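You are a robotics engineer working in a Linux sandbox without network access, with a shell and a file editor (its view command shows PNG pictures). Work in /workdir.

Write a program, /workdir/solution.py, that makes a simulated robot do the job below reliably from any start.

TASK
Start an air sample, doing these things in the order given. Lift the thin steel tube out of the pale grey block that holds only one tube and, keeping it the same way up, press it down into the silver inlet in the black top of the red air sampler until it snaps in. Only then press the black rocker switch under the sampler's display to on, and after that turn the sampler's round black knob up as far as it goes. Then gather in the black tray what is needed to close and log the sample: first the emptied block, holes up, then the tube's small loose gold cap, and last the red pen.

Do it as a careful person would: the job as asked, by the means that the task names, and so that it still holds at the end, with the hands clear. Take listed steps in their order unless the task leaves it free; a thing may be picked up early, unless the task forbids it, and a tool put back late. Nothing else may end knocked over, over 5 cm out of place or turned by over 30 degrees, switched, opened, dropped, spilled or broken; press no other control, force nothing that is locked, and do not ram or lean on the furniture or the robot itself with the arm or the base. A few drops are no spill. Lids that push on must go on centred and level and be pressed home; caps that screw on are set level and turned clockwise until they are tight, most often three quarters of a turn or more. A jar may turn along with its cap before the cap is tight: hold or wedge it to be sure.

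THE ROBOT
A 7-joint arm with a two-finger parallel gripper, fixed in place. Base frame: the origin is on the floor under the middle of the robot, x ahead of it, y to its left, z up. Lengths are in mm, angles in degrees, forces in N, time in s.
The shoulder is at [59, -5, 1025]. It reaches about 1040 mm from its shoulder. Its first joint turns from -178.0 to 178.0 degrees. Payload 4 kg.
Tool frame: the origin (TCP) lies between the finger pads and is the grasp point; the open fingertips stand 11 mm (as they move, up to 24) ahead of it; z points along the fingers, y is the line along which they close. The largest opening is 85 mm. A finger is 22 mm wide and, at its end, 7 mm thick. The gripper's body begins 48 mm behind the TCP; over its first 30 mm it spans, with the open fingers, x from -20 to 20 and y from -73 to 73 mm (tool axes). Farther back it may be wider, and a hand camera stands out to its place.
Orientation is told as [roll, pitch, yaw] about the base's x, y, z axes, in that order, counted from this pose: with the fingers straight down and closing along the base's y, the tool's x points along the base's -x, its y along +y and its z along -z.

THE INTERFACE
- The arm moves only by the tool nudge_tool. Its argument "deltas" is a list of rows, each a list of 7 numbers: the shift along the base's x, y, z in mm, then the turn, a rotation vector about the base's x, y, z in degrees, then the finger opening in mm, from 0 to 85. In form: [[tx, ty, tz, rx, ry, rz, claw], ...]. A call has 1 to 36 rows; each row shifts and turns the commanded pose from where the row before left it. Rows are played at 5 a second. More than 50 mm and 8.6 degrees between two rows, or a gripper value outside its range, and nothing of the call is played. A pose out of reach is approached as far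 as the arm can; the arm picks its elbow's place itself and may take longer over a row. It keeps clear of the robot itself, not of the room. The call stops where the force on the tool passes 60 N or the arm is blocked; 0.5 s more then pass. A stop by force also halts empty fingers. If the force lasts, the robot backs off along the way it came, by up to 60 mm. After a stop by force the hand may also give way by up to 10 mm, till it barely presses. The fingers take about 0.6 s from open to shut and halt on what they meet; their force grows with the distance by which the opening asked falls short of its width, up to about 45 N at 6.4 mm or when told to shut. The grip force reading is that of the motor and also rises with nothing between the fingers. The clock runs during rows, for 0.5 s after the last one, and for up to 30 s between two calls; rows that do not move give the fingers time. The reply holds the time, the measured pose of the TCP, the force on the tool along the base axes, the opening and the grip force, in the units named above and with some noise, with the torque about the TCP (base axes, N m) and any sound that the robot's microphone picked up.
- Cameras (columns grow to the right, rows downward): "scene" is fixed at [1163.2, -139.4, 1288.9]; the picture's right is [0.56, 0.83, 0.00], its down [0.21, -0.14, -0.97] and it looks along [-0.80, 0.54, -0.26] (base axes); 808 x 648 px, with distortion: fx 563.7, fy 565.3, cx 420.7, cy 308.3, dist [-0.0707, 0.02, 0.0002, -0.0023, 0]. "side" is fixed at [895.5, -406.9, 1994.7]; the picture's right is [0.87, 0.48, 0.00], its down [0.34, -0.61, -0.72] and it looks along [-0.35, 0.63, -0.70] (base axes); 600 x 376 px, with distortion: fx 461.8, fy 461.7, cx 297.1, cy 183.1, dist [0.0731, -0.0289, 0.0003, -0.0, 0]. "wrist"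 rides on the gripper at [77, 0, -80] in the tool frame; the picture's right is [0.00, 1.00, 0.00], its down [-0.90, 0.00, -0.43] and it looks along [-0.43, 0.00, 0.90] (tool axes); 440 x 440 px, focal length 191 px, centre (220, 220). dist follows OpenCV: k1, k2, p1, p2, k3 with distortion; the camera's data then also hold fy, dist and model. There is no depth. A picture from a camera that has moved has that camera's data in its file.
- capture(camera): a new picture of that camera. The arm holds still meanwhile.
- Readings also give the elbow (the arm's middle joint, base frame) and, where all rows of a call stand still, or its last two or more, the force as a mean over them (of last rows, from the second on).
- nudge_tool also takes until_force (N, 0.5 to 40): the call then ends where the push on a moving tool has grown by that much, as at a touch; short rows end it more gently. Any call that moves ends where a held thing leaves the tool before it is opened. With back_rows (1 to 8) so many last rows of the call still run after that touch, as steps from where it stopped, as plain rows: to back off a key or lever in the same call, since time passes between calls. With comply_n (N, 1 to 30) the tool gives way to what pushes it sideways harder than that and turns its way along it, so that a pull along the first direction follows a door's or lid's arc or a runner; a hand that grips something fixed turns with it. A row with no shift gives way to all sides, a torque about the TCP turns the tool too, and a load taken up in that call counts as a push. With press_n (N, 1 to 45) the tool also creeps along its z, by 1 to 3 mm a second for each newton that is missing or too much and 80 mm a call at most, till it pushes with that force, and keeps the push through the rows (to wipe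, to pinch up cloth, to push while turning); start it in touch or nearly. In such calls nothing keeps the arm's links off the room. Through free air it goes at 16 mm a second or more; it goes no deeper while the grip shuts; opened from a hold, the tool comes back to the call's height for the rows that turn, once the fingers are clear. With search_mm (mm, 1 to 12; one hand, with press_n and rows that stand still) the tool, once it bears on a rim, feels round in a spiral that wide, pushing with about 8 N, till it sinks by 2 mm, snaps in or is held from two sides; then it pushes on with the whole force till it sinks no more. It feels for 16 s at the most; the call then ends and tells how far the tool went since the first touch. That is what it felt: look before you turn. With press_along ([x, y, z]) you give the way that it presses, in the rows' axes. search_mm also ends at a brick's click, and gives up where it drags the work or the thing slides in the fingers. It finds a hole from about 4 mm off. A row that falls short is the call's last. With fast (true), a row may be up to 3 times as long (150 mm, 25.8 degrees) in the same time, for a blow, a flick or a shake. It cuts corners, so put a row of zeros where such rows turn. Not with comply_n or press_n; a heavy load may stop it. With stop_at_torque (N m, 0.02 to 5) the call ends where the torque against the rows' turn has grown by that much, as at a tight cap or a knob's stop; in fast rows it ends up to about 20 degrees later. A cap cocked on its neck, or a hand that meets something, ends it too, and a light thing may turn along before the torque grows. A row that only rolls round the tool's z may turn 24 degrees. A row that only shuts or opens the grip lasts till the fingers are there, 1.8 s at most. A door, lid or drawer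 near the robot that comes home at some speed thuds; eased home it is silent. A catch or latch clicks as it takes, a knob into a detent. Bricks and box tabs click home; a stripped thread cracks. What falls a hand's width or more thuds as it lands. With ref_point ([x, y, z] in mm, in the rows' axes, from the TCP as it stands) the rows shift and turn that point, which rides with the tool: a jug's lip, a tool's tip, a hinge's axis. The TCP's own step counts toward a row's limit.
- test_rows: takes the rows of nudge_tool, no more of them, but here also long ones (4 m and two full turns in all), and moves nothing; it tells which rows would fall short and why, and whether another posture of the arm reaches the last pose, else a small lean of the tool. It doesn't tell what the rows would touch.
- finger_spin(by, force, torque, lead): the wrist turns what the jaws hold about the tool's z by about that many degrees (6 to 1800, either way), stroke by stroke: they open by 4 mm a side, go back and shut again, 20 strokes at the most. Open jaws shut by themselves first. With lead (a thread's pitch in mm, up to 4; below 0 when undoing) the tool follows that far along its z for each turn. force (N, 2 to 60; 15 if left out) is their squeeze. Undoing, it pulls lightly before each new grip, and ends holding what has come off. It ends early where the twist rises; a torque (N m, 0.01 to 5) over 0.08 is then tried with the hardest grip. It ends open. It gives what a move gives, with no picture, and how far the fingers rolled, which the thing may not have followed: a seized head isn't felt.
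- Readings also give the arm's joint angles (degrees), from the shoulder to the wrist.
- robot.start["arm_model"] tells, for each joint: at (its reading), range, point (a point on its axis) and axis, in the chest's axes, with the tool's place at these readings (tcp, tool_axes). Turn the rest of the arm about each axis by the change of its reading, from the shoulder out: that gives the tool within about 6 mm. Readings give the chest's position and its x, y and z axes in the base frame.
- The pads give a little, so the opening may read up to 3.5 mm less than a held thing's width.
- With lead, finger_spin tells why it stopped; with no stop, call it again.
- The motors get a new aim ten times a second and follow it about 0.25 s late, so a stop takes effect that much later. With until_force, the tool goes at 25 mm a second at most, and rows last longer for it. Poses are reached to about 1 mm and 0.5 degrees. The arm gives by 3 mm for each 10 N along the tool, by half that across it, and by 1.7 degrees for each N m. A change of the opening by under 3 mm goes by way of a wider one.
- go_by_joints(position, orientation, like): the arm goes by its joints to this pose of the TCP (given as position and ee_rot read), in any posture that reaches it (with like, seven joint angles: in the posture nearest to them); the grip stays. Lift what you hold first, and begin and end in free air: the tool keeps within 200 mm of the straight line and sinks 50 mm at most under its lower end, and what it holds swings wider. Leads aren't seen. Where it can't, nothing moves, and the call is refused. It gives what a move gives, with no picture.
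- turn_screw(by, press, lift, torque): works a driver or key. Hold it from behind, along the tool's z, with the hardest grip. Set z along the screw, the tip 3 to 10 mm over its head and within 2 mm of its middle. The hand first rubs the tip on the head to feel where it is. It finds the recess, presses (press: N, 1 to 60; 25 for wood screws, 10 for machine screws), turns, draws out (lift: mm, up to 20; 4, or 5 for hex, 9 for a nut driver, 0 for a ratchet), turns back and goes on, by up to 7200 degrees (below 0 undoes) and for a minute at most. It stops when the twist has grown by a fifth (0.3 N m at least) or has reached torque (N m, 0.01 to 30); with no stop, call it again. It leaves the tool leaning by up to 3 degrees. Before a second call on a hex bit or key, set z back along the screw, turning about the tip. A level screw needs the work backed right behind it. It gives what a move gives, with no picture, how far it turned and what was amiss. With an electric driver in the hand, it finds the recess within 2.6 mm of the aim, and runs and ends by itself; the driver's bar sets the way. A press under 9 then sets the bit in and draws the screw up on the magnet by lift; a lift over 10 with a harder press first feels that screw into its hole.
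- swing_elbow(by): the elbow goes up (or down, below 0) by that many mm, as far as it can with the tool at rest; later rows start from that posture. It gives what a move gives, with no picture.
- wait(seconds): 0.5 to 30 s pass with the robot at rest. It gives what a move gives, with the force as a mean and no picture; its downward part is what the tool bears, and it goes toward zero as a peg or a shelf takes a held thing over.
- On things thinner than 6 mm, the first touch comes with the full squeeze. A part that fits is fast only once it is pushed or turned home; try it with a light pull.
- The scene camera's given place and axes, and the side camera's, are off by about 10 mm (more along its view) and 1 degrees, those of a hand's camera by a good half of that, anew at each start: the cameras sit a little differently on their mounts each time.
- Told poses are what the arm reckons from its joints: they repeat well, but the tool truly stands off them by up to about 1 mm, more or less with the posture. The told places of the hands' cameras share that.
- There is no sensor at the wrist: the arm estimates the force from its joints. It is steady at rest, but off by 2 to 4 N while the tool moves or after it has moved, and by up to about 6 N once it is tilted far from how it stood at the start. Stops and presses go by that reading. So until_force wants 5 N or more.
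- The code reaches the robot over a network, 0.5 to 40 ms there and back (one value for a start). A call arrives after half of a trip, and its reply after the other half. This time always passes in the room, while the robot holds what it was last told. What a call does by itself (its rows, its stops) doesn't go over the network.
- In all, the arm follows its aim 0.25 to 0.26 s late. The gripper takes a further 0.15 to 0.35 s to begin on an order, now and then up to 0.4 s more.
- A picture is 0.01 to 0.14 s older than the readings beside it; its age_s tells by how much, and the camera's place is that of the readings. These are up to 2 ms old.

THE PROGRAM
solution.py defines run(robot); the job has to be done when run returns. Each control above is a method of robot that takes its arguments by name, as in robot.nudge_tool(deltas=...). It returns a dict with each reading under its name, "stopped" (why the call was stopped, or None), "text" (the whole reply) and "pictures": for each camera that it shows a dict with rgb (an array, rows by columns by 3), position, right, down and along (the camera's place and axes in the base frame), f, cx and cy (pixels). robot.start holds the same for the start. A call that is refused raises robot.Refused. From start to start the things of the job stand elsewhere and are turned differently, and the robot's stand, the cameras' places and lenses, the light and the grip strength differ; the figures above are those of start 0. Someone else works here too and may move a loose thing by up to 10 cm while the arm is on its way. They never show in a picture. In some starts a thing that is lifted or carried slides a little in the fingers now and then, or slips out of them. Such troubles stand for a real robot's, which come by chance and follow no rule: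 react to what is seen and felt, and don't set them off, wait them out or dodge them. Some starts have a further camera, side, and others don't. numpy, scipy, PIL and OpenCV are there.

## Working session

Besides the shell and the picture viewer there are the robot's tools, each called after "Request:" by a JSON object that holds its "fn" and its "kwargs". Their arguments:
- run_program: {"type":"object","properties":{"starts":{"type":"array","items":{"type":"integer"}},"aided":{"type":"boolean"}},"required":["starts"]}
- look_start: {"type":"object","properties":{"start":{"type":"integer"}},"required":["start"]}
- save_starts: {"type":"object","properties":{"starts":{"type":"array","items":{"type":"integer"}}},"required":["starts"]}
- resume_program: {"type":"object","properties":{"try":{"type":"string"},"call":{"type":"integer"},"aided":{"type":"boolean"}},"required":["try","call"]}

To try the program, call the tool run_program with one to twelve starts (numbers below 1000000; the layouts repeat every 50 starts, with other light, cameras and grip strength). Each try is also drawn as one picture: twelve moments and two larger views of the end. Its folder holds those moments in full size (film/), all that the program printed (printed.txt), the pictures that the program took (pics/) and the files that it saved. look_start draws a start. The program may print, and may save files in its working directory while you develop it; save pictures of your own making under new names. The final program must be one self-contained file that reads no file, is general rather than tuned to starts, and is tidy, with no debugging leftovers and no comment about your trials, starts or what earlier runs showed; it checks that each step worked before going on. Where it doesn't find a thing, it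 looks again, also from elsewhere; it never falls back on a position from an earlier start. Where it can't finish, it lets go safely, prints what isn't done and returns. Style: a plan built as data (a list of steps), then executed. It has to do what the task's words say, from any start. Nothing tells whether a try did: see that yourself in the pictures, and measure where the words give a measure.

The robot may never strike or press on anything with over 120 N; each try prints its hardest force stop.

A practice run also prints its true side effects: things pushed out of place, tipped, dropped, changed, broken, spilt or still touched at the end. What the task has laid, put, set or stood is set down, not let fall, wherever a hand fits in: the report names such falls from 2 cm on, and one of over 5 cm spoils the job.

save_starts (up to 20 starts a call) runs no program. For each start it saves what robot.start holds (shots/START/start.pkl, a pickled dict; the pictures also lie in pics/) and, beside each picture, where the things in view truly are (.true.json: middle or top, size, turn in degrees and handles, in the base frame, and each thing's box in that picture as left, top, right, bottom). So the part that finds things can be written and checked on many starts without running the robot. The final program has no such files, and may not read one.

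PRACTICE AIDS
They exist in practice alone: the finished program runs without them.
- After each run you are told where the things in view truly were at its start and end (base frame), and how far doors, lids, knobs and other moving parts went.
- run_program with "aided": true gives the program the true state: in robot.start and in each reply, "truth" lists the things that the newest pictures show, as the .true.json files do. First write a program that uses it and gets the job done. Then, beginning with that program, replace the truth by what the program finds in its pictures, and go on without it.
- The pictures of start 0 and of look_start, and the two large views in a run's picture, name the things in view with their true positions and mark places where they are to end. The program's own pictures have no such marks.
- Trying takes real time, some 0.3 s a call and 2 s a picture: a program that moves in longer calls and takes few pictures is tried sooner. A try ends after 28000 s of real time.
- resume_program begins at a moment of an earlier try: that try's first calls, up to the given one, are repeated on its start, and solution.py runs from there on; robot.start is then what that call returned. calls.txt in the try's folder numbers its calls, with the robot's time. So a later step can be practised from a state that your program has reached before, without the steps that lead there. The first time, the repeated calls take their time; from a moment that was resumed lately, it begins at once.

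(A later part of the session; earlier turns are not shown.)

```bash
cd /workdir && wc -l parts/* && sed 's/ T=\[[^]]*\]//' runs/010_start0/trace.txt | cut -c1-190
```

```text
   20 parts/00_head.py
  123 parts/10_geo.py
  165 parts/20_cam.py
  161 parts/30_find.py
  132 parts/40_room.py
  195 parts/50_arm.py
  177 parts/60_ways.py
  317 parts/70_job.py
 1290 total
== find the things
1 nudge 1 t=1.2 p=[366.7, -42.6, 1139.5] F=[0.0, -1.2, 0.2] w=85.1 q=[-7, -1, 2, 90, 0, 91, -172]  
3 nudge 26 t=7.0 p=[387.3, -29.4, 1280.6] F=[1.7, 0.1, 0.4] w=85.1 q=[25, -20, 16, 86, 12, 81, -12]  
5 picture 0
7 nudge 7 t=10.1 p=[329.5, 188.1, 1280.0] F=[1.9, -1.6, 2.2] w=85.1 q=[40, -18, 3, 86, 2, 80, -2]  
9 picture 1
10 go_by 0 t=12.8 p=[283.7, 236.9, 1280.6] F=[2.9, 0.1, 0.3] w=85.1 q=[60, -18, 7, 86, 6, 80, -5]  
11 go_by 0 t=14.6 p=[231.5, 277.4, 1280.7] F=[1.5, -0.8, 2.5] w=85.1 q=[84, -19, 13, 86, 11, 81, -11]  
12 go_by 0 t=16.1 p=[173.0, 309.7, 1280.2] F=[1.7, -1.0, 0.7] w=85.1 q=[101, -19, 16, 86, 13, 81, -13]  
14 picture 2
15 go_by 0 t=19.0 p=[208.1, 133.0, 1360.7] F=[0.9, 0.0, 2.0] w=85.1 q=[103, -44, 18, 80, 14, 94, -18]  
16 go_by 0 t=21.2 p=[203.5, 255.1, 1326.5] F=[1.7, -1.9, 2.3] w=85.1 q=[96, -37, 14, 97, 16, 67, -18]  
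17 go_by 0 t=23.4 p=[211.5, 341.8, 1257.6] F=[2.8, -2.0, 2.5] w=85.1 q=[82, -29, 9, 113, 11, 39, -12]  
18 go_by 0 t=24.8 p=[168.9, 405.9, 1279.6] F=[1.9, -2.2, 3.3] w=85.1 q=[74, -22, -1, 106, -1, 37, 1]  
20 picture 3
22 nudge 8 t=28.1 p=[381.7, 269.6, 1280.4] F=[2.1, 0.5, 2.7] w=85.1 q=[50, -22, 6, 107, 8, 38, -7]  
24 picture 4
26 nudge 8 t=31.5 p=[478.4, 34.9, 1280.3] F=[2.2, -0.2, 1.8] w=85.1 q=[29, -23, 13, 107, 21, 39, -19]  
28 picture 5
29 nudge 2 t=42.9 p=[478.5, 35.7, 1280.1] F=[1.0, -0.1, 1.8] w=40.3 q=[29, -23, 13, 107, 21, 39, -19]  
   sampler=[537.2, 653.7, 852.0, 338.6] tray=[588.1, 211.4, 852.0, 124.4] block=[308.5, 624.9, 852.0, 256.5] cap=[298.3, 481.4, 852.0, 23.9] pen=[350.8, 306.2, 852.0, 50.7]
== press the tube into the inlet
30 go_by 0 t=44.9 p=[520.3, 231.5, 1209.7] F=[2.7, -1.1, 3.3] w=40.3 q=[39, -8, 10, 113, 16, 16, -14]  
31 go_by 0 t=46.9 p=[480.8, 400.2, 1122.4] F=[2.0, -2.4, 2.3] w=40.3 q=[49, 6, 7, 119, 8, -8, -7]  
32 go_by 0 t=49.0 p=[389.7, 514.6, 1033.5] F=[3.1, -1.0, 2.8] w=40.3 q=[58, 21, 2, 125, 4, -33, -3]  
33 go_by 0 t=50.9 p=[279.6, 567.1, 953.2] F=[1.2, -2.9, 2.5] w=40.3 q=[67, 36, -2, 131, -1, -57, 1]  
34 nudge 2 t=51.9 p=[279.9, 567.2, 953.7] F=[0.2, -1.9, 2.7] w=40.3 q=[67, 36, -2, 131, -1, -57, 1]  
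-- tube_way (70, 0, 0, 0)
36 picture 6
37 nudge 21 t=57.8 p=[315.6, 659.4, 924.0] F=[1.2, -1.0, 3.0] w=40.3 q=[68, 45, -1, 113, 0, -48, 1]  
39 picture 7
40 nudge 2 t=60.4 p=[315.7, 659.2, 924.4] F=[1.1, -1.2, 2.2] w=5.9 q=[68, 45, -1, 113, 0, -48, 1]  
41 nudge 6 t=62.1 p=[315.8, 659.5, 970.4] F=[0.9, -1.6, 1.2] w=5.9 q=[68, 39, -1, 112, -1, -41, 1]  
42 nudge 20 t=66.7 p=[456.1, 618.6, 1299.6] F=[1.3, 1.5, 1.7] w=5.9 q=[69, 18, 14, 76, 1, 17, -6]  
44 picture 8
45 nudge 4 t=69.8 p=[528.2, 566.3, 1298.9] F=[1.5, -0.5, 0.9] w=5.9 q=[44, 18, -6, 75, -12, 17, 14]  
47 picture 9
48 nudge 4 t=73.0 p=[533.6, 647.3, 1294.2] F=[0.4, -0.8, 2.3] w=5.9 q=[56, 28, 4, 61, -6, 21, 4]  
49 nudge 1 t=74.5 p=[533.2, 647.9, 1294.0] F=[1.3, -1.4, 2.0] w=5.9 q=[56, 28, 4, 62, -6, 21, 4]  
50 nudge 29 t=80.2 p=[532.9, 648.5, 1264.8] F=[1.7, -0.9, 4.0] w=5.9 q=[56, 28, 3, 66, -6, 16, 4] ['heard: snap'] stopped in row 25: the force on the tool changed by as much as was asked; th
51 nudge 2 t=81.5 p=[532.9, 648.5, 1264.8] F=[2.2, -1.7, 2.2] w=40.0 q=[56, 28, 3, 66, -6, 16, 4]  
52 nudge 7 t=83.4 p=[474.0, 566.9, 1287.9] F=[1.4, -1.2, 1.9] w=40.0 q=[56, 14, 3, 84, -5, 13, 4]  
54 picture 10
   sampler=[536.3, 653.1, 851.4, 338.6] tray=[588.1, 211.4, 852.0, 124.4] block=[307.8, 624.2, 852.0, 256.4] cap=[298.3, 481.4, 852.0, 23.9] pen=[350.8, 306.2, 852.0, 50.7]
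== bring the sampler's controls within reach
   sampler=[536.3, 653.1, 851.4, 338.6] tray=[588.1, 211.4, 852.0, 124.4] block=[307.8, 624.2, 852.0, 256.4] cap=[298.3, 481.4, 852.0, 23.9] pen=[350.8, 306.2, 852.0, 50.7]
== press the switch to on
56 nudge 25 t=90.1 p=[409.6, 464.2, 1071.6] F=[0.7, -0.5, 1.9] w=40.0 q=[50, 13, 11, 119, -106, 28, -58]  
57 nudge 2 t=91.7 p=[409.6, 464.4, 1071.7] F=[0.8, -1.1, 1.6] w=0.0 q=[50, 13, 11, 119, -106, 28, -58]  
-- rocker_way (-90, 30, 80)
59 picture 11
60 nudge 21 t=97.5 p=[444.9, 555.9, 1036.7] F=[0.4, -0.6, 0.9] w=0.0 q=[53, 26, 9, 106, -113, 25, -56]  
61 nudge 11 t=100.2 p=[449.7, 569.9, 1037.6] F=[1.5, -1.4, 3.6] w=0.0 q=[53, 28, 8, 103, -112, 24, -58]  
62 nudge 1 t=101.0 p=[450.3, 570.5, 1037.8] F=[1.8, -2.7, 3.0] w=0.0 q=[53, 28, 8, 103, -112, 24, -58]  
63 nudge 1 t=101.7 p=[451.6, 572.1, 1037.4] F=[1.9, -1.9, 1.3] w=0.0 q=[53, 28, 8, 102, -111, 24, -58] ['heard: click'] 
64 nudge 11 t=104.5 p=[410.1, 464.3, 1070.7] F=[0.7, -0.9, 1.4] w=0.0 q=[48, 13, 10, 119, -107, 28, -57]  
   sampler=[534.5, 651.1, 852.9, 339.1] tray=[588.1, 211.4, 852.0, 124.4] block=[307.8, 624.2, 852.0, 256.4] cap=[298.3, 481.4, 852.0, 23.9] pen=[350.8, 306.2, 852.0, 50.7]
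== turn the knob up
65 go_by 0 t=106.5 p=[366.9, 402.9, 1305.0] F=[1.6, -1.3, 1.4] w=0.0 q=[46, -14, -2, 117, -113, 7, -70]  
66 go_by 0 t=108.6 p=[470.4, 345.4, 1195.9] F=[-0.1, -0.3, 3.0] w=0.0 q=[41, -5, -3, 118, -88, -7, -43]  
67 go_by 0 t=110.7 p=[555.4, 288.8, 1152.9] F=[0.6, -0.5, 2.6] w=0.0 q=[38, 5, -2, 119, -61, -22, -19]  
68 go_by 0 t=112.7 p=[612.2, 279.9, 1143.6] F=[0.4, -1.0, 2.0] w=0.0 q=[35, 14, -1, 121, -33, -36, 5]  
69 go_by 0 t=114.8 p=[629.4, 324.5, 1126.0] F=[1.3, -1.4, 2.5] w=0.0 q=[32, 24, 0, 122, -7, -51, 30]  
70 go_by 0 t=116.8 p=[591.0, 393.3, 1081.2] F=[1.7, -1.2, 0.3] w=0.0 q=[28, 34, 0, 123, 19, -66, 56]  
71 go_by 0 t=119.1 p=[496.2, 438.1, 1026.0] F=[2.5, -0.4, 0.6] w=0.0 q=[24, 43, -1, 124, 46, -80, 81]  
72 nudge 2 t=120.6 p=[496.5, 437.9, 1026.4] F=[2.1, -1.5, -0.4] w=47.5 q=[24, 43, -1, 124, 46, -80, 81]  
-- knob_way (-180, 0, 95, 80)
74 picture 12
75 nudge 24 t=127.2 p=[537.2, 548.2, 1026.7] F=[3.2, -2.8, 2.6] w=47.5 q=[32, 48, -4, 106, 37, -67, 77]  
77 picture 13
>>> pointer -0.9673951129306886 None
78 nudge 2 t=130.4 p=[537.6, 547.7, 1026.4] F=[1.0, -2.7, 0.8] w=34.0 q=[32, 48, -4, 106, 37, -66, 77]  
79 nudge 20 t=135.7 p=[537.9, 547.6, 1026.4] F=[1.5, -2.9, -0.5] w=34.0 q=[14, 54, -33, 106, 38, -54, 1]  
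80 nudge 2 t=137.8 p=[537.5, 547.1, 1026.6] F=[2.0, -0.9, 2.1] w=48.8 q=[14, 54, -33, 106, 38, -54, 1]  
81 nudge 20 t=142.5 p=[537.3, 547.5, 1026.6] F=[1.6, -1.4, 1.7] w=48.8 q=[32, 48, -4, 106, 37, -67, 77]  
83 picture 14
>>> pointer 94.17513600617107 94.03260488706931
84 nudge 2 t=145.7 p=[537.6, 547.2, 1026.2] F=[0.6, -1.5, 2.4] w=33.7 q=[32, 48, -4, 106, 37, -66, 77]  
85 nudge 20 t=150.2 p=[538.4, 547.0, 1029.0] F=[2.8, -3.4, -2.2] w=34.0 q=[14, 53, -33, 106, 38, -54, 1]  
86 nudge 2 t=152.3 p=[537.5, 547.3, 1026.7] F=[1.5, -2.0, 3.4] w=48.4 q=[14, 54, -33, 106, 38, -55, 1]  
87 nudge 20 t=156.9 p=[537.6, 547.3, 1026.6] F=[2.7, -0.8, 2.0] w=48.4 q=[32, 48, -4, 106, 37, -67, 77]  
89 picture 15
>>> pointer 179.95155242027255 189.17513600617107
90 nudge 11 t=160.7 p=[496.3, 439.2, 1027.6] F=[3.8, -0.5, 0.8] w=48.8 q=[23, 43, -2, 124, 45, -80, 82]  
   sampler=[535.6, 651.8, 853.1, 338.8] tray=[588.1, 211.4, 852.0, 124.4] block=[307.8, 624.2, 852.0, 256.4] cap=[298.3, 481.4, 852.0, 23.9] pen=[350.8, 306.2, 852.0, 50.7]
== turn the sampler back as it stood
   sampler=[535.6, 651.8, 853.1, 338.8] tray=[588.1, 211.4, 852.0, 124.4] block=[307.8, 624.2, 852.0, 256.4] cap=[298.3, 481.4, 852.0, 23.9] pen=[350.8, 306.2, 852.0, 50.7]
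== put the block in the tray
91 go_by 0 t=162.7 p=[410.8, 424.1, 1263.2] F=[4.2, -1.3, 0.6] w=48.4 q=[20, 22, -10, 128, 42, -88, 87]  
92 go_by 0 t=164.9 p=[42.6, 391.7, 1608.0] F=[3.5, -2.4, -0.6] w=48.8 q=[42, -4, -19, 107, 37, -89, 94]  
93 go_by 0 t=167.0 p=[156.5, 517.6, 1613.2] F=[1.9, -2.4, -0.3] w=48.4 q=[44, 3, -21, 95, 32, -60, 82]  
94 go_by 0 t=169.3 p=[263.4, 618.8, 1569.7] F=[1.4, -1.4, -1.0] w=48.4 q=[52, 10, -16, 82, 27, -33, 70]  
95 go_by 0 t=171.4 p=[337.2, 688.2, 1486.0] F=[1.6, -3.1, 2.0] w=48.4 q=[59, 17, -11, 70, 20, -4, 60]  
96 go_by 0 t=173.6 p=[361.1, 722.4, 1380.0] F=[2.7, -2.1, 2.9] w=48.4 q=[65, 24, -7, 58, 20, 23, 42]  
97 go_by 0 t=175.7 p=[334.9, 719.7, 1275.3] F=[1.9, 0.0, 3.5] w=48.4 q=[71, 32, -5, 45, 16, 52, 30]  
98 go_by 0 t=177.8 p=[269.5, 681.7, 1191.0] F=[1.8, 0.2, 1.6] w=48.4 q=[77, 39, -1, 33, 11, 79, 17]  
99 go_by 0 t=180.0 p=[185.2, 613.2, 1143.2] F=[3.3, -0.9, 0.8] w=48.4 q=[82, 46, 0, 20, 8, 107, 4]  
100 go_by 0 t=181.3 p=[308.3, 624.1, 987.0] F=[1.8, -0.8, 1.9] w=48.8 q=[68, 60, -3, 20, 2, 100, 8]  
101 nudge 2 t=182.7 p=[308.3, 624.1, 987.5] F=[-0.1, -0.3, 2.4] w=62.5 q=[68, 60, -3, 20, 2, 101, 8]  
-- gather_way ('block', 180, 0, 0, (0, 32, 0), 180, 0)
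103 picture 16
104 nudge 22 t=188.8 p=[308.0, 624.4, 881.7] F=[1.1, -0.3, 1.8] w=62.5 q=[68, 59, 0, 40, 0, 81, 8]  
106 picture 17
107 nudge 2 t=191.8 p=[307.9, 624.4, 882.0] F=[2.4, -0.6, 2.6] w=41.9 q=[68, 59, 0, 40, 0, 81, 8]  
108 nudge 7 t=193.7 p=[308.0, 623.8, 953.6] F=[1.3, -0.5, -0.1] w=41.9 q=[68, 58, 0, 29, 0, 93, 8]  
109 nudge 20 t=198.2 p=[561.5, 194.3, 955.7] F=[-0.7, 1.2, -1.2] w=41.9 q=[14, 36, -12, 74, 7, 71, 98]  
111 picture 18
>>> tray (np.float64(0.8636363636363636), np.int64(19))
112 nudge 10 t=201.9 p=[562.0, 194.2, 908.4] F=[1.1, -0.7, 0.8] w=41.9 q=[14, 38, -12, 78, 8, 64, 97]  
113 nudge 19 t=204.4 p=[562.0, 194.0, 892.2] F=[1.5, 0.4, 1.7] w=41.9 q=[14, 40, -12, 80, 8, 62, 97]  stopped in row 10: the force on the tool changed by as much as was asked; the commanded 
114 nudge 2 t=205.8 p=[562.0, 194.0, 892.2] F=[1.4, 0.4, 0.8] w=56.3 q=[14, 40, -12, 80, 8, 62, 97]  
115 nudge 7 t=207.7 p=[561.8, 193.9, 994.5] F=[0.7, 0.2, -0.5] w=56.3 q=[14, 34, -13, 70, 8, 77, 98]  
117 picture 19
   sampler=[535.6, 651.8, 853.1, 338.8] tray=[588.1, 211.4, 852.0, 124.4] block=[563.7, 192.2, 854.0, 304.4] cap=[298.3, 481.4, 852.0, 23.9] pen=[350.8, 306.2, 852.0, 50.7]
== put the cap in the tray
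119 nudge 12 t=212.2 p=[298.0, 481.8, 983.4] F=[1.3, 0.1, 0.6] w=56.3 q=[60, 34, -7, 71, 4, 76, 17]  
120 nudge 2 t=213.6 p=[298.2, 481.4, 983.4] F=[1.7, -0.4, 1.7] w=36.4 q=[60, 34, -7, 71, 4, 75, 17]  
-- gather_way ('cap', 60, 0, 0, (90, 0, 0), 300, 0)
122 picture 20
123 nudge 22 t=219.6 p=[297.8, 481.5, 877.3] F=[2.7, -1.0, 2.4] w=36.4 q=[57, 40, -12, 81, 10, 60, 36]  
125 picture 21
126 nudge 2 t=222.3 p=[297.7, 481.6, 877.8] F=[0.8, -1.1, 1.6] w=13.1 q=[57, 40, -13, 81, 10, 60, 37]  
127 nudge 7 t=224.2 p=[297.4, 481.7, 949.9] F=[1.7, 0.3, -1.6] w=13.1 q=[56, 36, -14, 75, 9, 70, 38]  
128 nudge 13 t=227.3 p=[537.5, 285.5, 952.2] F=[1.6, -0.1, 1.0] w=13.1 q=[23, 39, -15, 70, 10, 73, 86]  
130 picture 22
>>> tray (np.float64(0.6923076923076923), np.int64(9))
131 nudge 10 t=230.9 p=[537.1, 284.9, 904.6] F=[1.2, 0.8, 1.8] w=13.1 q=[23, 41, -15, 75, 11, 66, 85]  
132 nudge 19 t=234.0 p=[537.5, 285.9, 881.5] F=[0.8, -0.2, 3.0] w=13.1 q=[23, 43, -15, 76, 12, 62, 84]  stopped in row 13: the force on the tool changed by as much as was asked; the commande
133 nudge 2 t=235.3 p=[537.5, 285.9, 881.5] F=[1.6, 0.4, 2.5] w=26.8 q=[23, 43, -15, 76, 12, 62, 84]  
134 nudge 8 t=237.5 p=[537.7, 286.1, 991.1] F=[0.9, -0.1, 0.0] w=26.8 q=[22, 37, -17, 65, 10, 79, 87]  
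136 picture 23
   sampler=[535.6, 651.8, 853.1, 338.8] tray=[588.1, 211.4, 852.0, 124.4] block=[563.7, 192.2, 854.0, 304.4] cap=[539.1, 285.1, 854.0, 420.9] pen=[350.8, 306.2, 852.0, 50.7]
== put the pen in the tray
138 nudge 11 t=241.5 p=[360.0, 317.4, 983.7] F=[1.5, -1.2, 0.9] w=26.8 q=[44, 21, -4, 93, 2, 66, 3]  
139 nudge 2 t=242.8 p=[359.9, 317.5, 983.8] F=[1.7, -0.3, 0.9] w=32.0 q=[44, 21, -4, 93, 2, 66, 3]  
-- gather_way ('pen', 0, 0, 0, (0, -38, 0), 0, 0)
141 picture 24
142 nudge 22 t=248.9 p=[360.0, 316.1, 877.1] F=[1.3, -1.0, 1.3] w=32.0 q=[44, 28, -4, 103, 2, 48, 2]  
144 picture 25
145 nudge 2 t=251.3 p=[360.0, 316.1, 877.6] F=[1.4, -1.5, 0.9] w=0.0 q=[44, 28, -4, 103, 2, 48, 2]  
>>> put the pen in the tray: the fingers halted at 0 mm, not at 10
146 nudge 6 t=253.1 p=[360.0, 315.2, 948.0] F=[1.2, -0.1, -1.5] w=0.0 q=[44, 23, -3, 97, 1, 60, 3]  
148 nudge 2 t=254.2 p=[360.2, 315.6, 983.4] F=[0.1, -0.2, 0.6] w=0.0 q=[44, 20, -3, 93, 1, 66, 3]  
149 nudge 2 t=255.5 p=[360.3, 315.7, 983.3] F=[0.2, -0.4, 0.2] w=32.0 q=[44, 20, -3, 93, 1, 66, 3]  
-- gather_way ('pen', 0, 0, 0, (0, -38, 0), 0, 0)
151 picture 26
152 go_by 0 t=259.5 p=[329.9, 226.8, 1015.4] F=[0.7, -0.7, -0.6] w=32.0 q=[22, 4, -3, 111, -19, 61, 46]  
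153 go_by 0 t=262.4 p=[308.4, 179.0, 1040.9] F=[1.7, 0.2, 0.2] w=32.0 q=[4, -12, 1, 129, -40, 56, 89]  
155 picture 27
156 go_by 0 t=267.2 p=[227.4, 173.9, 993.5] F=[3.2, 0.1, 1.6] w=32.0 q=[31, -12, 0, 129, -14, 56, 30]  
157 go_by 0 t=270.9 p=[225.6, 175.1, 992.9] F=[2.7, -2.6, 0.0] w=32.0 q=[58, -12, -2, 129, 13, 56, -28]  
158 go_by 0 t=274.6 p=[226.7, 256.1, 1040.9] F=[2.1, -1.4, 0.2] w=32.0 q=[85, -12, -3, 129, 39, 55, -87]  
160 picture 28
>>> put the pen in the tray: the pen is not where it was
>>> put the pen in the tray: no way is open to the arm
>>> put the pen in the tray: no way is open to the arm
>>> put the pen in the tray: no way is open to the arm
   sampler=[535.6, 651.8, 853.1, 338.8] tray=[588.1, 211.4, 852.0, 124.4] block=[563.7, 192.2, 854.0, 304.4] cap=[539.1, 285.1, 854.0, 420.9] pen=[419.4, 272.8, 852.0, 39.3]
>>> Not done: put the pen in the tray; take the hand clear
```

View /workdir/runs/010_start0/film.png

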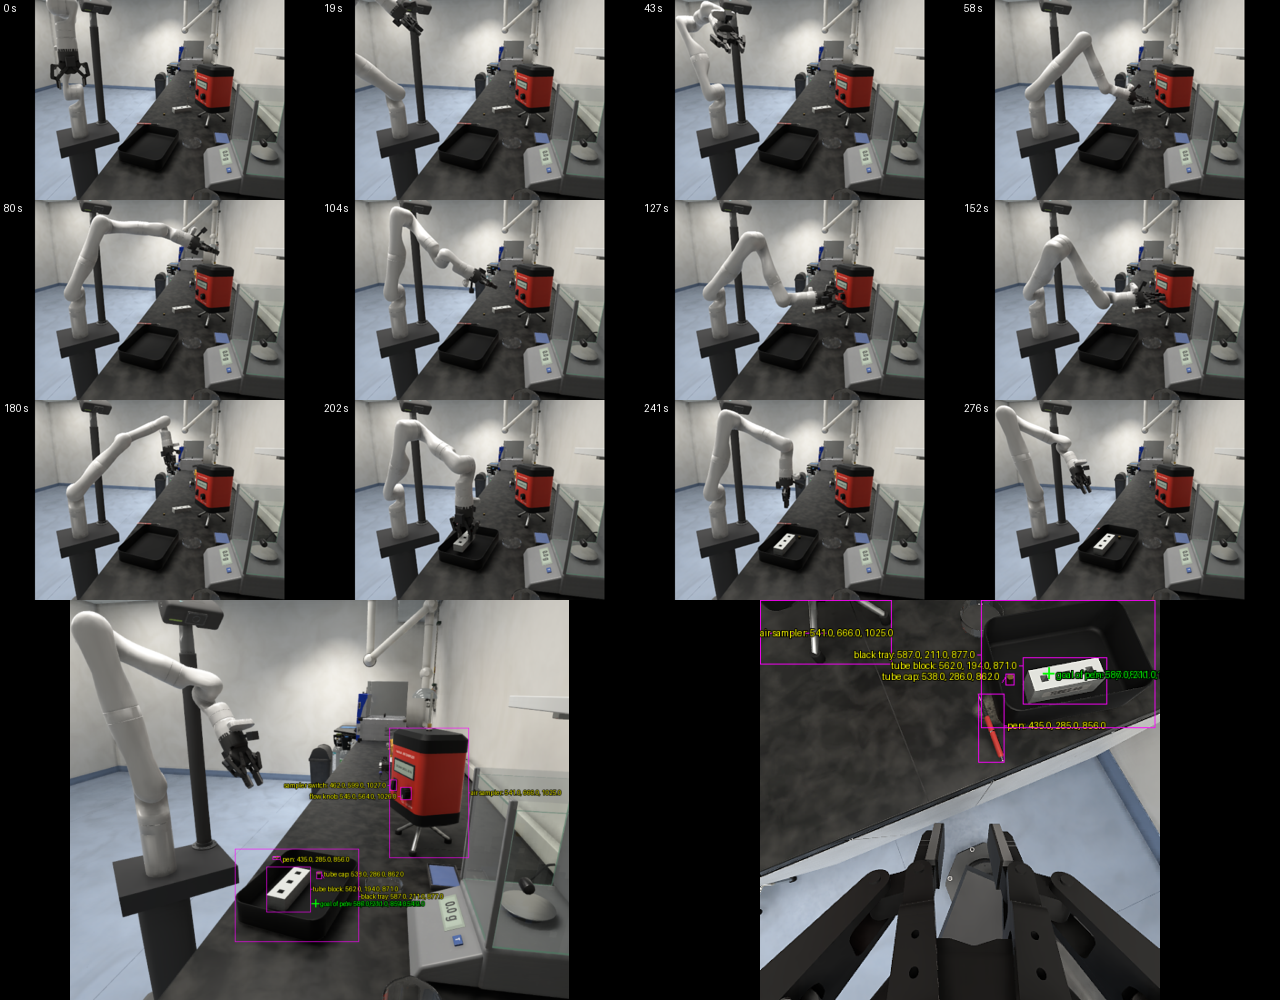

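```bash
cd /workdir && ls && wc -l parts/* && cat parts/00_head.py parts/10_geo.py parts/20_cam.py
```

```text
build.sh
dev
parts
pics
runs
shots
solution.py
start0
   20 parts/00_head.py
  123 parts/10_geo.py
  165 parts/20_cam.py
  161 parts/30_find.py
  132 parts/40_room.py
  195 parts/50_arm.py
  177 parts/60_ways.py
  317 parts/70_job.py
 1290 total
"""Start an air sample, then gather the block, the cap and the pen in the tray.

Lengths are in mm, angles in degrees, forces in N. A pose of a thing is (x, y, z, yaw) in the base frame.
Everything is found with the wrist camera, whose mount is calibrated at the beginning of the job.
"""
import functools
import itertools
from collections import namedtuple

import cv2
import numpy as np
from scipy.ndimage import map_coordinates
from scipy.optimize import least_squares
from scipy.spatial.transform import Rotation


class Trouble(Exception):
    """A step did not go as it should."""


# ---------------------------------------------------------------- geometry

X, Y, Z = np.eye(3)
FINGERS_DOWN = np.diag([-1.0, 1.0, -1.0])


class Tool(namedtuple("Tool", "at axes")):
    """A pose of the tool, or a stack of them: the TCP and the tool's axes as columns."""

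    def shifted(self, by):
        return Tool(self.at + by, self.axes)

    def backed(self, distance):
        return self.shifted(-distance * self.axes[..., 2])

    def turned(self, axis, angle, about):
        rotation = turn(axis, angle)
        return Tool(about + rotation @ (self.at - about), rotation @ self.axes)

    def placed(self, pose):
        """From the frame of a thing that stands at a pose to the base frame."""
        return Tool(place(self.at, pose), turn(Z, pose[3]) @ self.axes)

    def within(self, pose):
        """From the base frame to that of a thing."""
        return Tool(local(self.at, pose), turn(Z, -pose[3]) @ self.axes)

    def carries(self, points):
        return self.at[..., None, :] + points @ np.swapaxes(self.axes, -1, -2)


def unit(v):
    v = np.asarray(v, float)
    return v / np.linalg.norm(v, axis=-1, keepdims=True)


def flat(v):
    return np.asarray(v, float) * [1, 1, 0]


def at_height(p, z):
    return np.array([p[0], p[1], z], float)


def wrap(angle, period=360):
    return (angle + period / 2) % period - period / 2


def heading(angle):
    return np.array([np.cos(np.radians(angle)), np.sin(np.radians(angle)), 0.0])


def bearing(v):
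    return np.degrees(np.arctan2(v[1], v[0]))


def turn(axis, angle):
    """Rotation matrix, or a stack of them, about an axis."""
    return Rotation.from_rotvec(np.multiply.outer(angle, axis), degrees=True).as_matrix()


def aim(azimuth, tilt):
    """Tool axes with the fingers tilted from straight down toward an azimuth, camera on that side."""
    return turn(Z, azimuth) @ turn(Y, 180 - tilt) @ turn(Z, 180)


def place(points, pose):
    """Points of a thing that stands at pose = (x, y, z, yaw), in the base frame."""
    return np.asarray(points, float) @ turn(Z, pose[3]).T + pose[:3]


def local(points, pose):
    return (points - pose[:3]) @ turn(Z, pose[3])


def twist(start, end):
    """The rotation vector that takes one set of axes to another."""
    return Rotation.from_matrix(end @ np.swapaxes(start, -1, -2)).as_rotvec(degrees=True)


def glide(poses, step, angle):
    """The stack of tool poses along straight lines through the given ones, at most step and angle apart."""
    points, axes = [poses[0].at[None]], [poses[0].axes[None]]
    for start, end in zip(poses, poses[1:]):
        shift, spin = end.at - start.at, twist(start.axes, end.axes)
        count = int(max(np.linalg.norm(shift) / step, np.linalg.norm(spin) / angle)) + 1
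        shares = np.arange(1, count + 1) / count
        points.append(start.at + np.outer(shares, shift))
        axes.append(turn(spin, shares) @ start.axes)
    return Tool(np.vstack(points), np.vstack(axes))


def fingertip(opening):
    """How far the fingertips stand ahead of the TCP."""
    return np.sqrt(57.15 ** 2 - (opening / 2 - 5.7) ** 2) - 32.85


def outline(corners, spacing, margin=0.12):
    """Samples along a flat convex polygon: rows of (point, direction along it, direction inward)."""
    corners = np.asarray(corners, float)
    rows = []
    for a, b in zip(corners, np.roll(corners, -1, 0)):
        along, inward = unit(b - a), corners.mean(0) - a
        inward = unit(inward - along * (inward @ along))
        count = max(2, round(np.linalg.norm(b - a) / spacing))
        rows += [(a + (b - a) * share, along, inward) for share in np.linspace(margin, 1 - margin, count)]
    return np.array(rows)


def rectangle(half_x, half_y, z, x=0.0):
    return [[x - half_x, -half_y, z], [x + half_x, -half_y, z], [x + half_x, half_y, z], [x - half_x, half_y, z]]


def hexagon(across_flats, z):
    return [heading(angle) * across_flats / np.sqrt(3) + Z * z for angle in range(0, 360, 60)]


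def placed_edges(edges, pose):
    moved = edges @ turn(Z, pose[3]).T
    moved[:, 0] += pose[:3]
    return moved


# ---------------------------------------------------------------- the hand and its camera

CAMERA_AT = np.array([77.0, 0.0, -80.0])
CAMERA_AXES = turn(Y, -25.5) @ turn(Z, 90)


def finger_boxes(opening):
    """Boxes (low corner, high corner), in the tool frame, that hold the two fingers and their links."""
    tip, inner = fingertip(opening), opening / 2
    left = np.array([[[-11, inner, tip - 38], [11, inner + 7.5, tip]],
                     [[-14, inner, tip - 55], [14, inner + 14, tip - 22]],
                     [[-20, max(inner - 14, 0), -105], [20, min(73, inner + 45), tip - 48]]])
    return np.vstack([left, left * [1, -1, 1]])


def corners_of(box):
    return np.array(list(itertools.product(*np.transpose(box))), float)


def sample(image, pixels):
    return map_coordinates(image, [pixels[..., 1] - 0.5, pixels[..., 0] - 0.5], order=1, mode="nearest")


class View:
    """A picture of the wrist camera, with the camera's place corrected by the mount's error."""

    def __init__(self, picture, opening, mount, load=()):
        self.colour = cv2.GaussianBlur(picture["rgb"].astype(np.float32), (0, 0), 0.7)
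        self.grey = self.colour.mean(2)
        red, green, blue = np.moveaxis(self.colour, 2, 0)
        self.redness = red - np.maximum(green, blue)
        self.goldness = np.minimum(red, green) - blue
        self.focal, self.centre = picture["f"], np.array([picture["cx"], picture["cy"]])
        told = np.column_stack([picture["right"], picture["down"], picture["along"]])
        self.told_eye, self.told_axes = np.array(picture["position"], float), Rotation.from_matrix(told).as_matrix()
        self.tool_axes = self.told_axes @ CAMERA_AXES.T
        self.tcp = self.told_eye - self.tool_axes @ CAMERA_AT
        self.opening, self.load = opening, load
        self.remount(mount)
        self.mask_hand()

    def remount(self, mount):
        self.eye = self.told_eye + self.told_axes @ mount[:3]
        self.axes = self.told_axes @ Rotation.from_rotvec(mount[3:6], degrees=True).as_matrix()

    def from_tool(self, points):
        return points @ self.tool_axes.T + self.tcp

    def project(self, points):
        seen = (points - self.eye) @ self.axes
        return seen[..., :2] / np.maximum(seen[..., 2:], 1.0) * self.focal + self.centre

    def rays(self, pixels):
        plane = (np.asarray(pixels, float) - self.centre) / self.focal
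        return unit(np.concatenate([plane, np.ones_like(plane[..., :1])], -1)) @ self.axes.T

    def on_level(self, pixels, z):
        rays = self.rays(pixels)
        return self.eye + rays * (z - self.eye[2]) / np.minimum(rays[..., 2:], -1e-3)

    def mask_hand(self):
        """Mark the pixels that neither the hand nor its load hides as free."""
        hidden = np.zeros(self.grey.shape, np.uint8)
        parts = [corners_of(box) for box in [*finger_boxes(self.opening), [[-30, -45, -110], [24, 45, -50]]]]
        for points in filter(len, [*parts, self.load]):
            pixels = self.project(self.from_tool(points))
            cv2.fillConvexPoly(hidden, cv2.convexHull(np.clip(pixels, -5000, 5000).astype(np.int32)), 1)
        hidden[[0, -1]] = hidden[:, [0, -1]] = 1
        self.free = 1 - cv2.dilate(hidden, np.ones((3, 3), np.uint8)).astype(np.float32)

    def shows(self, pixels):
        return sample(self.free, pixels) > 0.99

    def across(self, edges):
        """Pixels of edge samples, and the directions in the picture from their dark to their bright side."""
        pixels = self.project(edges[..., 0, :])
        along = self.project(edges[..., 0, :] + 0.2 * edges[..., 1, :]) - pixels
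        normal = along[..., ::-1] * [1, -1] / (np.linalg.norm(along, axis=-1, keepdims=True) + 1e-9)
        bright = self.project(edges[..., 0, :] + 0.2 * edges[..., 2, :]) - pixels
        return pixels, normal * np.sign(np.sum(bright * normal, -1, keepdims=True))

    def trace(self, image, edges, reach):
        """The steepest rise of the image within reach pixels of each edge sample: place, direction, height."""
        pixels, normal = self.across(edges)
        offsets = np.arange(-reach - 1, reach + 1.01, 0.25)
        profile = sample(image, pixels[:, None] + offsets[:, None] * normal[:, None])
        rise = profile[:, 4:] - profile[:, :-4]
        best = np.argmax(rise[:, 2:-2], 1) + 2
        before, peak, after = np.take_along_axis(rise, best[:, None] + [-2, 0, 2], 1).T
        shift = offsets[2:-2][best] + 0.5 * np.clip(0.5 * (before - after) / np.minimum(before - 2 * peak + after, -1e-6), -1, 1)
        return pixels + shift[:, None] * normal, normal, peak


def pad_edges(opening):
    """Edges of the pale strips on the sides of the finger pads, in the tool frame."""
    near, far, tip = opening / 2 + 1.42, opening / 2 + 6.61, fingertip(opening) - 3.08
    strip = np.array([[11, near, tip], [11, far, tip], [11, far, tip - 33.93], [11, near, tip - 33.93]])
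    return np.vstack([outline(strip * [1, side, 1], 3, margin=0.25) for side in (-1, 1)])


def pads_seen(view):
    edges = pad_edges(view.opening) @ view.tool_axes.T
    edges[:, 0] += view.tcp
    return edges


def shared_features(views):
    """Pairs of views with the pixels of the features that both show."""
    sift = cv2.SIFT_create(1500, contrastThreshold=0.01, enable_precise_upscale=True)
    found = []
    for view in views:
        mask = cv2.erode(view.free.astype(np.uint8), np.ones((13, 13), np.uint8))
        points, looks = sift.detectAndCompute((255 * (view.grey / 255) ** 0.6).astype(np.uint8), mask)
        if len(points) > 20:
            found.append((view, np.array([point.pt for point in points]) + 0.5, looks))
    for (a, pixels_a, looks_a), (b, pixels_b, looks_b) in itertools.combinations(found, 2):
        pairs = [(best.queryIdx, best.trainIdx) for best, second in cv2.BFMatcher().knnMatch(looks_a, looks_b, k=2)
                 if best.distance < 0.75 * second.distance]
        if len(pairs) >= 8 and np.linalg.norm(a.eye - b.eye) > 30:
            first, second = np.transpose(pairs)
            yield a, b, pixels_a[first], pixels_b[second]


def ray_gap(a, b, pixels_a, pixels_b):
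    """By how many pixels the two rays to each shared feature miss each other."""
    base, rays_a, rays_b = unit(b.eye - a.eye), a.rays(pixels_a), b.rays(pixels_b)
    plane_a, plane_b = np.cross(base, rays_a), np.cross(base, rays_b)
    return a.focal * np.sum(plane_a * rays_b, 1) / np.sqrt(np.sum(plane_a ** 2 + plane_b ** 2, 1))


def calibrate(views):
    """The mount's error (shift and turn in camera axes), from the pads and from features seen twice."""
    def remount(mount):
        for view in views:
            view.remount(mount)

    steps = np.arange(-18.0, 18.1)
    shifts = np.array(list(itertools.product(steps, steps, steps)))
    remount(np.zeros(6))
    edges = pads_seen(views[0])
    normal = views[0].across(edges)[1]
    down, right = np.gradient(cv2.GaussianBlur(np.mean([np.log(view.grey + 10) for view in views], 0), (0, 0), 1.0))
    column, row = np.moveaxis(views[0].project(edges[:, 0] - (shifts @ views[0].told_axes.T)[:, None]).astype(int), -1, 0)
    rise = right[row, column] * normal[:, 0] + down[row, column] * normal[:, 1]
    mount = np.r_[shifts[np.argmax(np.clip(rise, -0.05, 0.12).mean(1))], 0, 0, 0]
    remount(mount)
    for view in views:
        view.mask_hand()
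    features = list(shared_features(views))
    for reach, slack in ((2.5, 8), (1.5, 2), (1.5, 1)):
        remount(mount)
        pads = [(view, pads_seen(view), *view.trace(view.grey, pads_seen(view), reach)) for view in views]
        fits = [np.abs(ray_gap(*pair)) < slack for pair in features]

        def errors(guess):
            remount(guess)
            return np.concatenate(
                [np.sum((view.project(edges[:, 0]) - pixels) * normal, 1)[peak > 2] for view, edges, pixels, normal, peak in pads]
                + [ray_gap(*pair)[fit] for pair, fit in zip(features, fits)] + [guess[3:] * 0.3])

        mount = least_squares(errors, mount, loss="cauchy", f_scale=slack / 4).x
    remount(mount)
    return mount
```

```bash
cd /workdir && cat parts/30_find.py
```

```text
# ---------------------------------------------------------------- the things, and finding them

BENCH = 852.0
SAMPLER_HALF = np.array([99.2, 69.7])
INLET = np.array([0.0, 0.0, 346.0])
DISPLAY = np.array([0.0, -70.3, 234.0])
ROCKER = np.array([-50.0, -69.7, 174.0])
KNOB = np.array([40.5, -69.7, 174.0])
FACE = turn(X, 90)
KNOB_WIDTH, KNOB_HEIGHT, KNOB_TRAVEL = 34.0, 17.3, 180.0
HOLE_PITCH = 42.0
TUBE_FOOT = np.array([-HOLE_PITCH, 0.0, 6.0])

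# edges: rows of (point, along, toward the bright side, side from which it shows) in the thing's frame;
# channel and contrast: the picture in which they show, and how strongly; cell and step: the scan's grid.
Shape = namedtuple("Shape", "edges channel contrast cell step period")


def edges_of(corners, spacing, margin=0.12, bright=1, seen_from=0, lean=0.0):
    """Edges of a level polygon, bright inside (1) or outside (-1), seen from within (-1), without (1) or above (0)."""
    point, along, inward = np.moveaxis(outline(corners, spacing, margin), 1, 0)
    return np.stack([point, along, bright * (inward + lean * Z), -seen_from * inward + (seen_from == 0) * Z], 1)


SHAPES = {
    "sampler": Shape(np.vstack([edges_of(rectangle(*SAMPLER_HALF, z), 20, 0.18, bright, 1, 3.0)
                                for z, bright in ((127.5, 1), (291.7, -1))]), "redness", 0.7, 8, 7.5, 180),
    "inlet": Shape(edges_of(hexagon(16.5, INLET[2]), 5, 0.3), "grey", 0.6, 2, 15, 60),
    "block": Shape(np.vstack([edges_of(rectangle(65, 21, 30), 14, seen_from=-1), edges_of(rectangle(65, 21, 0), 28, seen_from=1)]
                             + [edges_of(rectangle(6.3, 6.3, 30, x * HOLE_PITCH), 9, 0.35, -1) for x in (-1, 0, 1)]),
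                   "grey", 0.5, 4, 6, 180),
    "cap": Shape(edges_of(hexagon(12, 12), 5, 0.3), "goldness", 0.35, 3, 30, 60),
    "glaring cap": Shape(edges_of(hexagon(12, 12), 5, 0.3), "grey", 0.4, 2, 15, 60),
    "pen": Shape(edges_of(rectangle(40.9, 4.9, 6), 9, 0.2), "redness", 0.4, 3, 6, 180),
    "tray": Shape(np.vstack([edges_of(rectangle(127.5, 92.7, 50), 25, 0.2, -1, -1), edges_of(rectangle(126.5, 91.5, 0), 25, 0.2, -1, 1)]),
                  "grey", 0.4, 8, 6, 180),
}
SHAPES["face"] = SHAPES["sampler"]._replace(cell=4, edges=np.vstack([
    SHAPES["sampler"].edges, edges_of(rectangle(64.5, 20.5, 0), 8, bright=-1) @ FACE.T + np.outer([1, 0, 0, 0], DISPLAY)]))


def scan(views, shape, centre, span, count):
    """The poses within span of a centre at which the shape's edges stand out most in the views."""
    half, rim = int(span / shape.cell), int(np.linalg.norm(shape.edges[:, 0, :2], axis=1).max() / shape.cell) + 3
    steps = np.arange(-half - rim, half + rim + 1) * shape.cell
    grid = np.stack(np.meshgrid(steps + centre[0], steps + centre[1], [BENCH], indexing="ij"), -1)[:, :, 0]
    yaws = np.arange(0, shape.period, shape.step)
    total, number = np.zeros((2, len(yaws), 2 * half + 1, 2 * half + 1), np.float32)

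    def window(level, offset):
        i, j = np.round(offset[:2] / shape.cell).astype(int) + rim
        return level[i:i + 2 * half + 1, j:j + 2 * half + 1]

    for view, z in itertools.product(views, np.unique(shape.edges[:, 0, 2])):
        pixels = view.project(grid + Z * z)
        level, shown = sample(getattr(view, shape.channel), pixels), view.shows(pixels)
        scale = (sample(view.grey, pixels) + 6) * np.float32(shape.contrast / 2)
        to_eye = np.moveaxis(view.eye - window(grid, 0 * Z), -1, 0).astype(np.float32)
        for k, yaw in enumerate(yaws):
            for point, _, bright, facing in shape.edges[shape.edges[:, 0, 2] == z] @ turn(Z, yaw).T:
                light, dark = point + np.outer([1, -1], unit(flat(bright))) * shape.cell
                seen = window(shown, light) & window(shown, dark)
                if facing[2] == 0:
                    seen &= to_eye[0] * np.float32(facing[0]) + to_eye[1] * np.float32(facing[1]) > point @ facing
                rise = (window(level, light) - window(level, dark)) / (window(scale, light) + window(scale, dark))
                total[k] += np.clip(rise, -1, 1) * seen
                number[k] += seen
    total /= number + 0.3 * len(shape.edges)
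    for _ in range(count):
        k, i, j = np.unravel_index(np.argmax(total), total.shape)
        yield np.r_[grid[i + rim, j + rim], yaws[k]]
        total[:, max(i - rim // 2, 0):i + rim // 2 + 1, max(j - rim // 2, 0):j + rim // 2 + 1] = -np.inf


def fit(views, shape, first, level_known=True):
    """Draw a pose onto the edges in the views. Returns it, the share of its edges that match, and their number."""
    free, change = np.array([1, 1, not level_known, 1]), np.zeros(4)
    for reach in (1.3 * shape.cell, 0.6 * shape.cell, 0):
        traced, wanted = [], 0
        for view in views:
            edges = placed_edges(shape.edges, first + free * change)
            per_mm = view.focal / np.linalg.norm(view.eye - edges[:, 0].mean(0))
            pixels, normal, peak = view.trace(getattr(view, shape.channel), edges, max(1.5, round(reach * per_mm)))
            seen = view.shows(pixels) & (np.sum(unit(view.eye - edges[:, 0]) * edges[:, 3], 1) > 0.02)
            found = seen & (peak > 0.15 * shape.contrast * (sample(view.grey, pixels) + 6))
            traced.append((view, shape.edges[found, 0], pixels[found], normal[found] / max(per_mm, 1)))
            wanted += seen.sum()

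        def errors(guess):
            return np.concatenate([np.sum((view.project(place(points, first + free * guess)) - pixels) * normal, 1)
                                   for view, points, pixels, normal in traced] + [guess * [0.02, 0.02, 0.1, 0.01]])

        result = least_squares(errors, change, loss="cauchy", f_scale=0.5 + reach / 8)
        change = result.x
    matched = np.sum(np.abs(result.fun[:-4]) < 1)
    return first + free * change, matched / max(wanted, 1), matched


def rod_contrast(views, start, end, radius):
    """How strongly a thin rod between two points stands out from what lies on both sides of it."""
    line, contrasts = np.linspace(start, end, 15), []
    for view in views:
        aside = np.cross(unit(start - view.eye), unit(end - start))
        pixels = view.project(line[:, None] + np.outer([-2.3, 2.3, -0.7, -0.35, 0, 0.35, 0.7], unit(aside) * radius))
        level = np.log(sample(view.grey, pixels[view.shows(pixels).all(1)]) + 6)
        if len(level) > 7 and np.linalg.norm(aside) > 0.25:
            sides, rod = level[:, :2], level[:, 2:]
            contrasts.append(np.median(np.maximum(rod.max(1) - sides.max(1), sides.min(1) - rod.min(1))))
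    return np.mean(contrasts) if contrasts else 0.0


def tube_contrast(views, foot):
    return rod_contrast(views, foot + Z * 30, foot + Z * 92, 3.2)


def display_evidence(views, sampler):
    """Above 0 where the views show a display on the sampler's face, below 0 where they show plain red there."""
    points = place(DISPLAY + np.outer(np.linspace(-50, 50, 11), X), sampler)
    evidence = 0.0
    for view in views:
        pixels = view.project(points)
        red = sample(view.redness, pixels) > 0.4 * (sample(view.grey, pixels) + 6)
        squareness = unit(view.eye - points[5]) @ heading(sampler[3] - 90)
        evidence += max(squareness, 0) * np.sum((1 - 2 * red) * view.shows(pixels))
    return evidence


# For things whose outline is the same when turned round: the evidence that a pose is the right way round.
LANDMARKS = {
    "sampler": display_evidence,
    "block": lambda views, pose: tube_contrast(views, place(TUBE_FOOT, pose)),
    "pen": lambda views, pose: rod_contrast(views, place([76, 0, 5], pose), place([88, 0, 5], pose), 3.5),
}


def spot(views, name, near, span, level_known=True):
    """The pose of a thing that the views show within span of a place, or None."""
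    shape = SHAPES[name]
    fits = [fit(views, shape, first, level_known) for first in scan(views, shape, near, span, 3 if span > 50 else 1)]
    good = [(matched * share ** 2, pose) for pose, share, matched in fits if share > 0.78 and matched > 0.35 * len(shape.edges)]
    if not good:
        return None
    pose = max(good, key=lambda found: found[0])[1]
    return max(pose, pose + [0, 0, 0, 180], key=lambda turned: LANDMARKS[name](views, turned)) if name in LANDMARKS else pose


def pointer_angle(view, sampler):
    """How far the white pointer on the knob is turned clockwise from straight up, or None if it does not show."""
    steps = np.arange(-17, 17.1, 0.25)
    spots = np.array([[x, y, KNOB_HEIGHT] for x in steps for y in steps if np.hypot(x, y) < 17])
    pixels = view.project(place(spots @ FACE.T + KNOB, sampler))
    pale = (sample(view.colour.min(2), pixels) - sample(np.maximum(view.redness, 0), pixels)) * view.shows(pixels)
    weights = np.maximum(pale - (pale.max() + np.median(pale)) / 2, 0)
    middle = np.average(spots[:, :2], 0, weights + 1e-9)
    spreads, directions = np.linalg.eigh(np.cov(spots[:, :2].T, aweights=weights + 1e-9))
    along = directions[:, 1] * np.sign(directions[:, 1] @ middle)
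    if spreads[1] < 4 * spreads[0] or along @ middle < 3:
        return None
    return wrap(-bearing(along)) + 90
```

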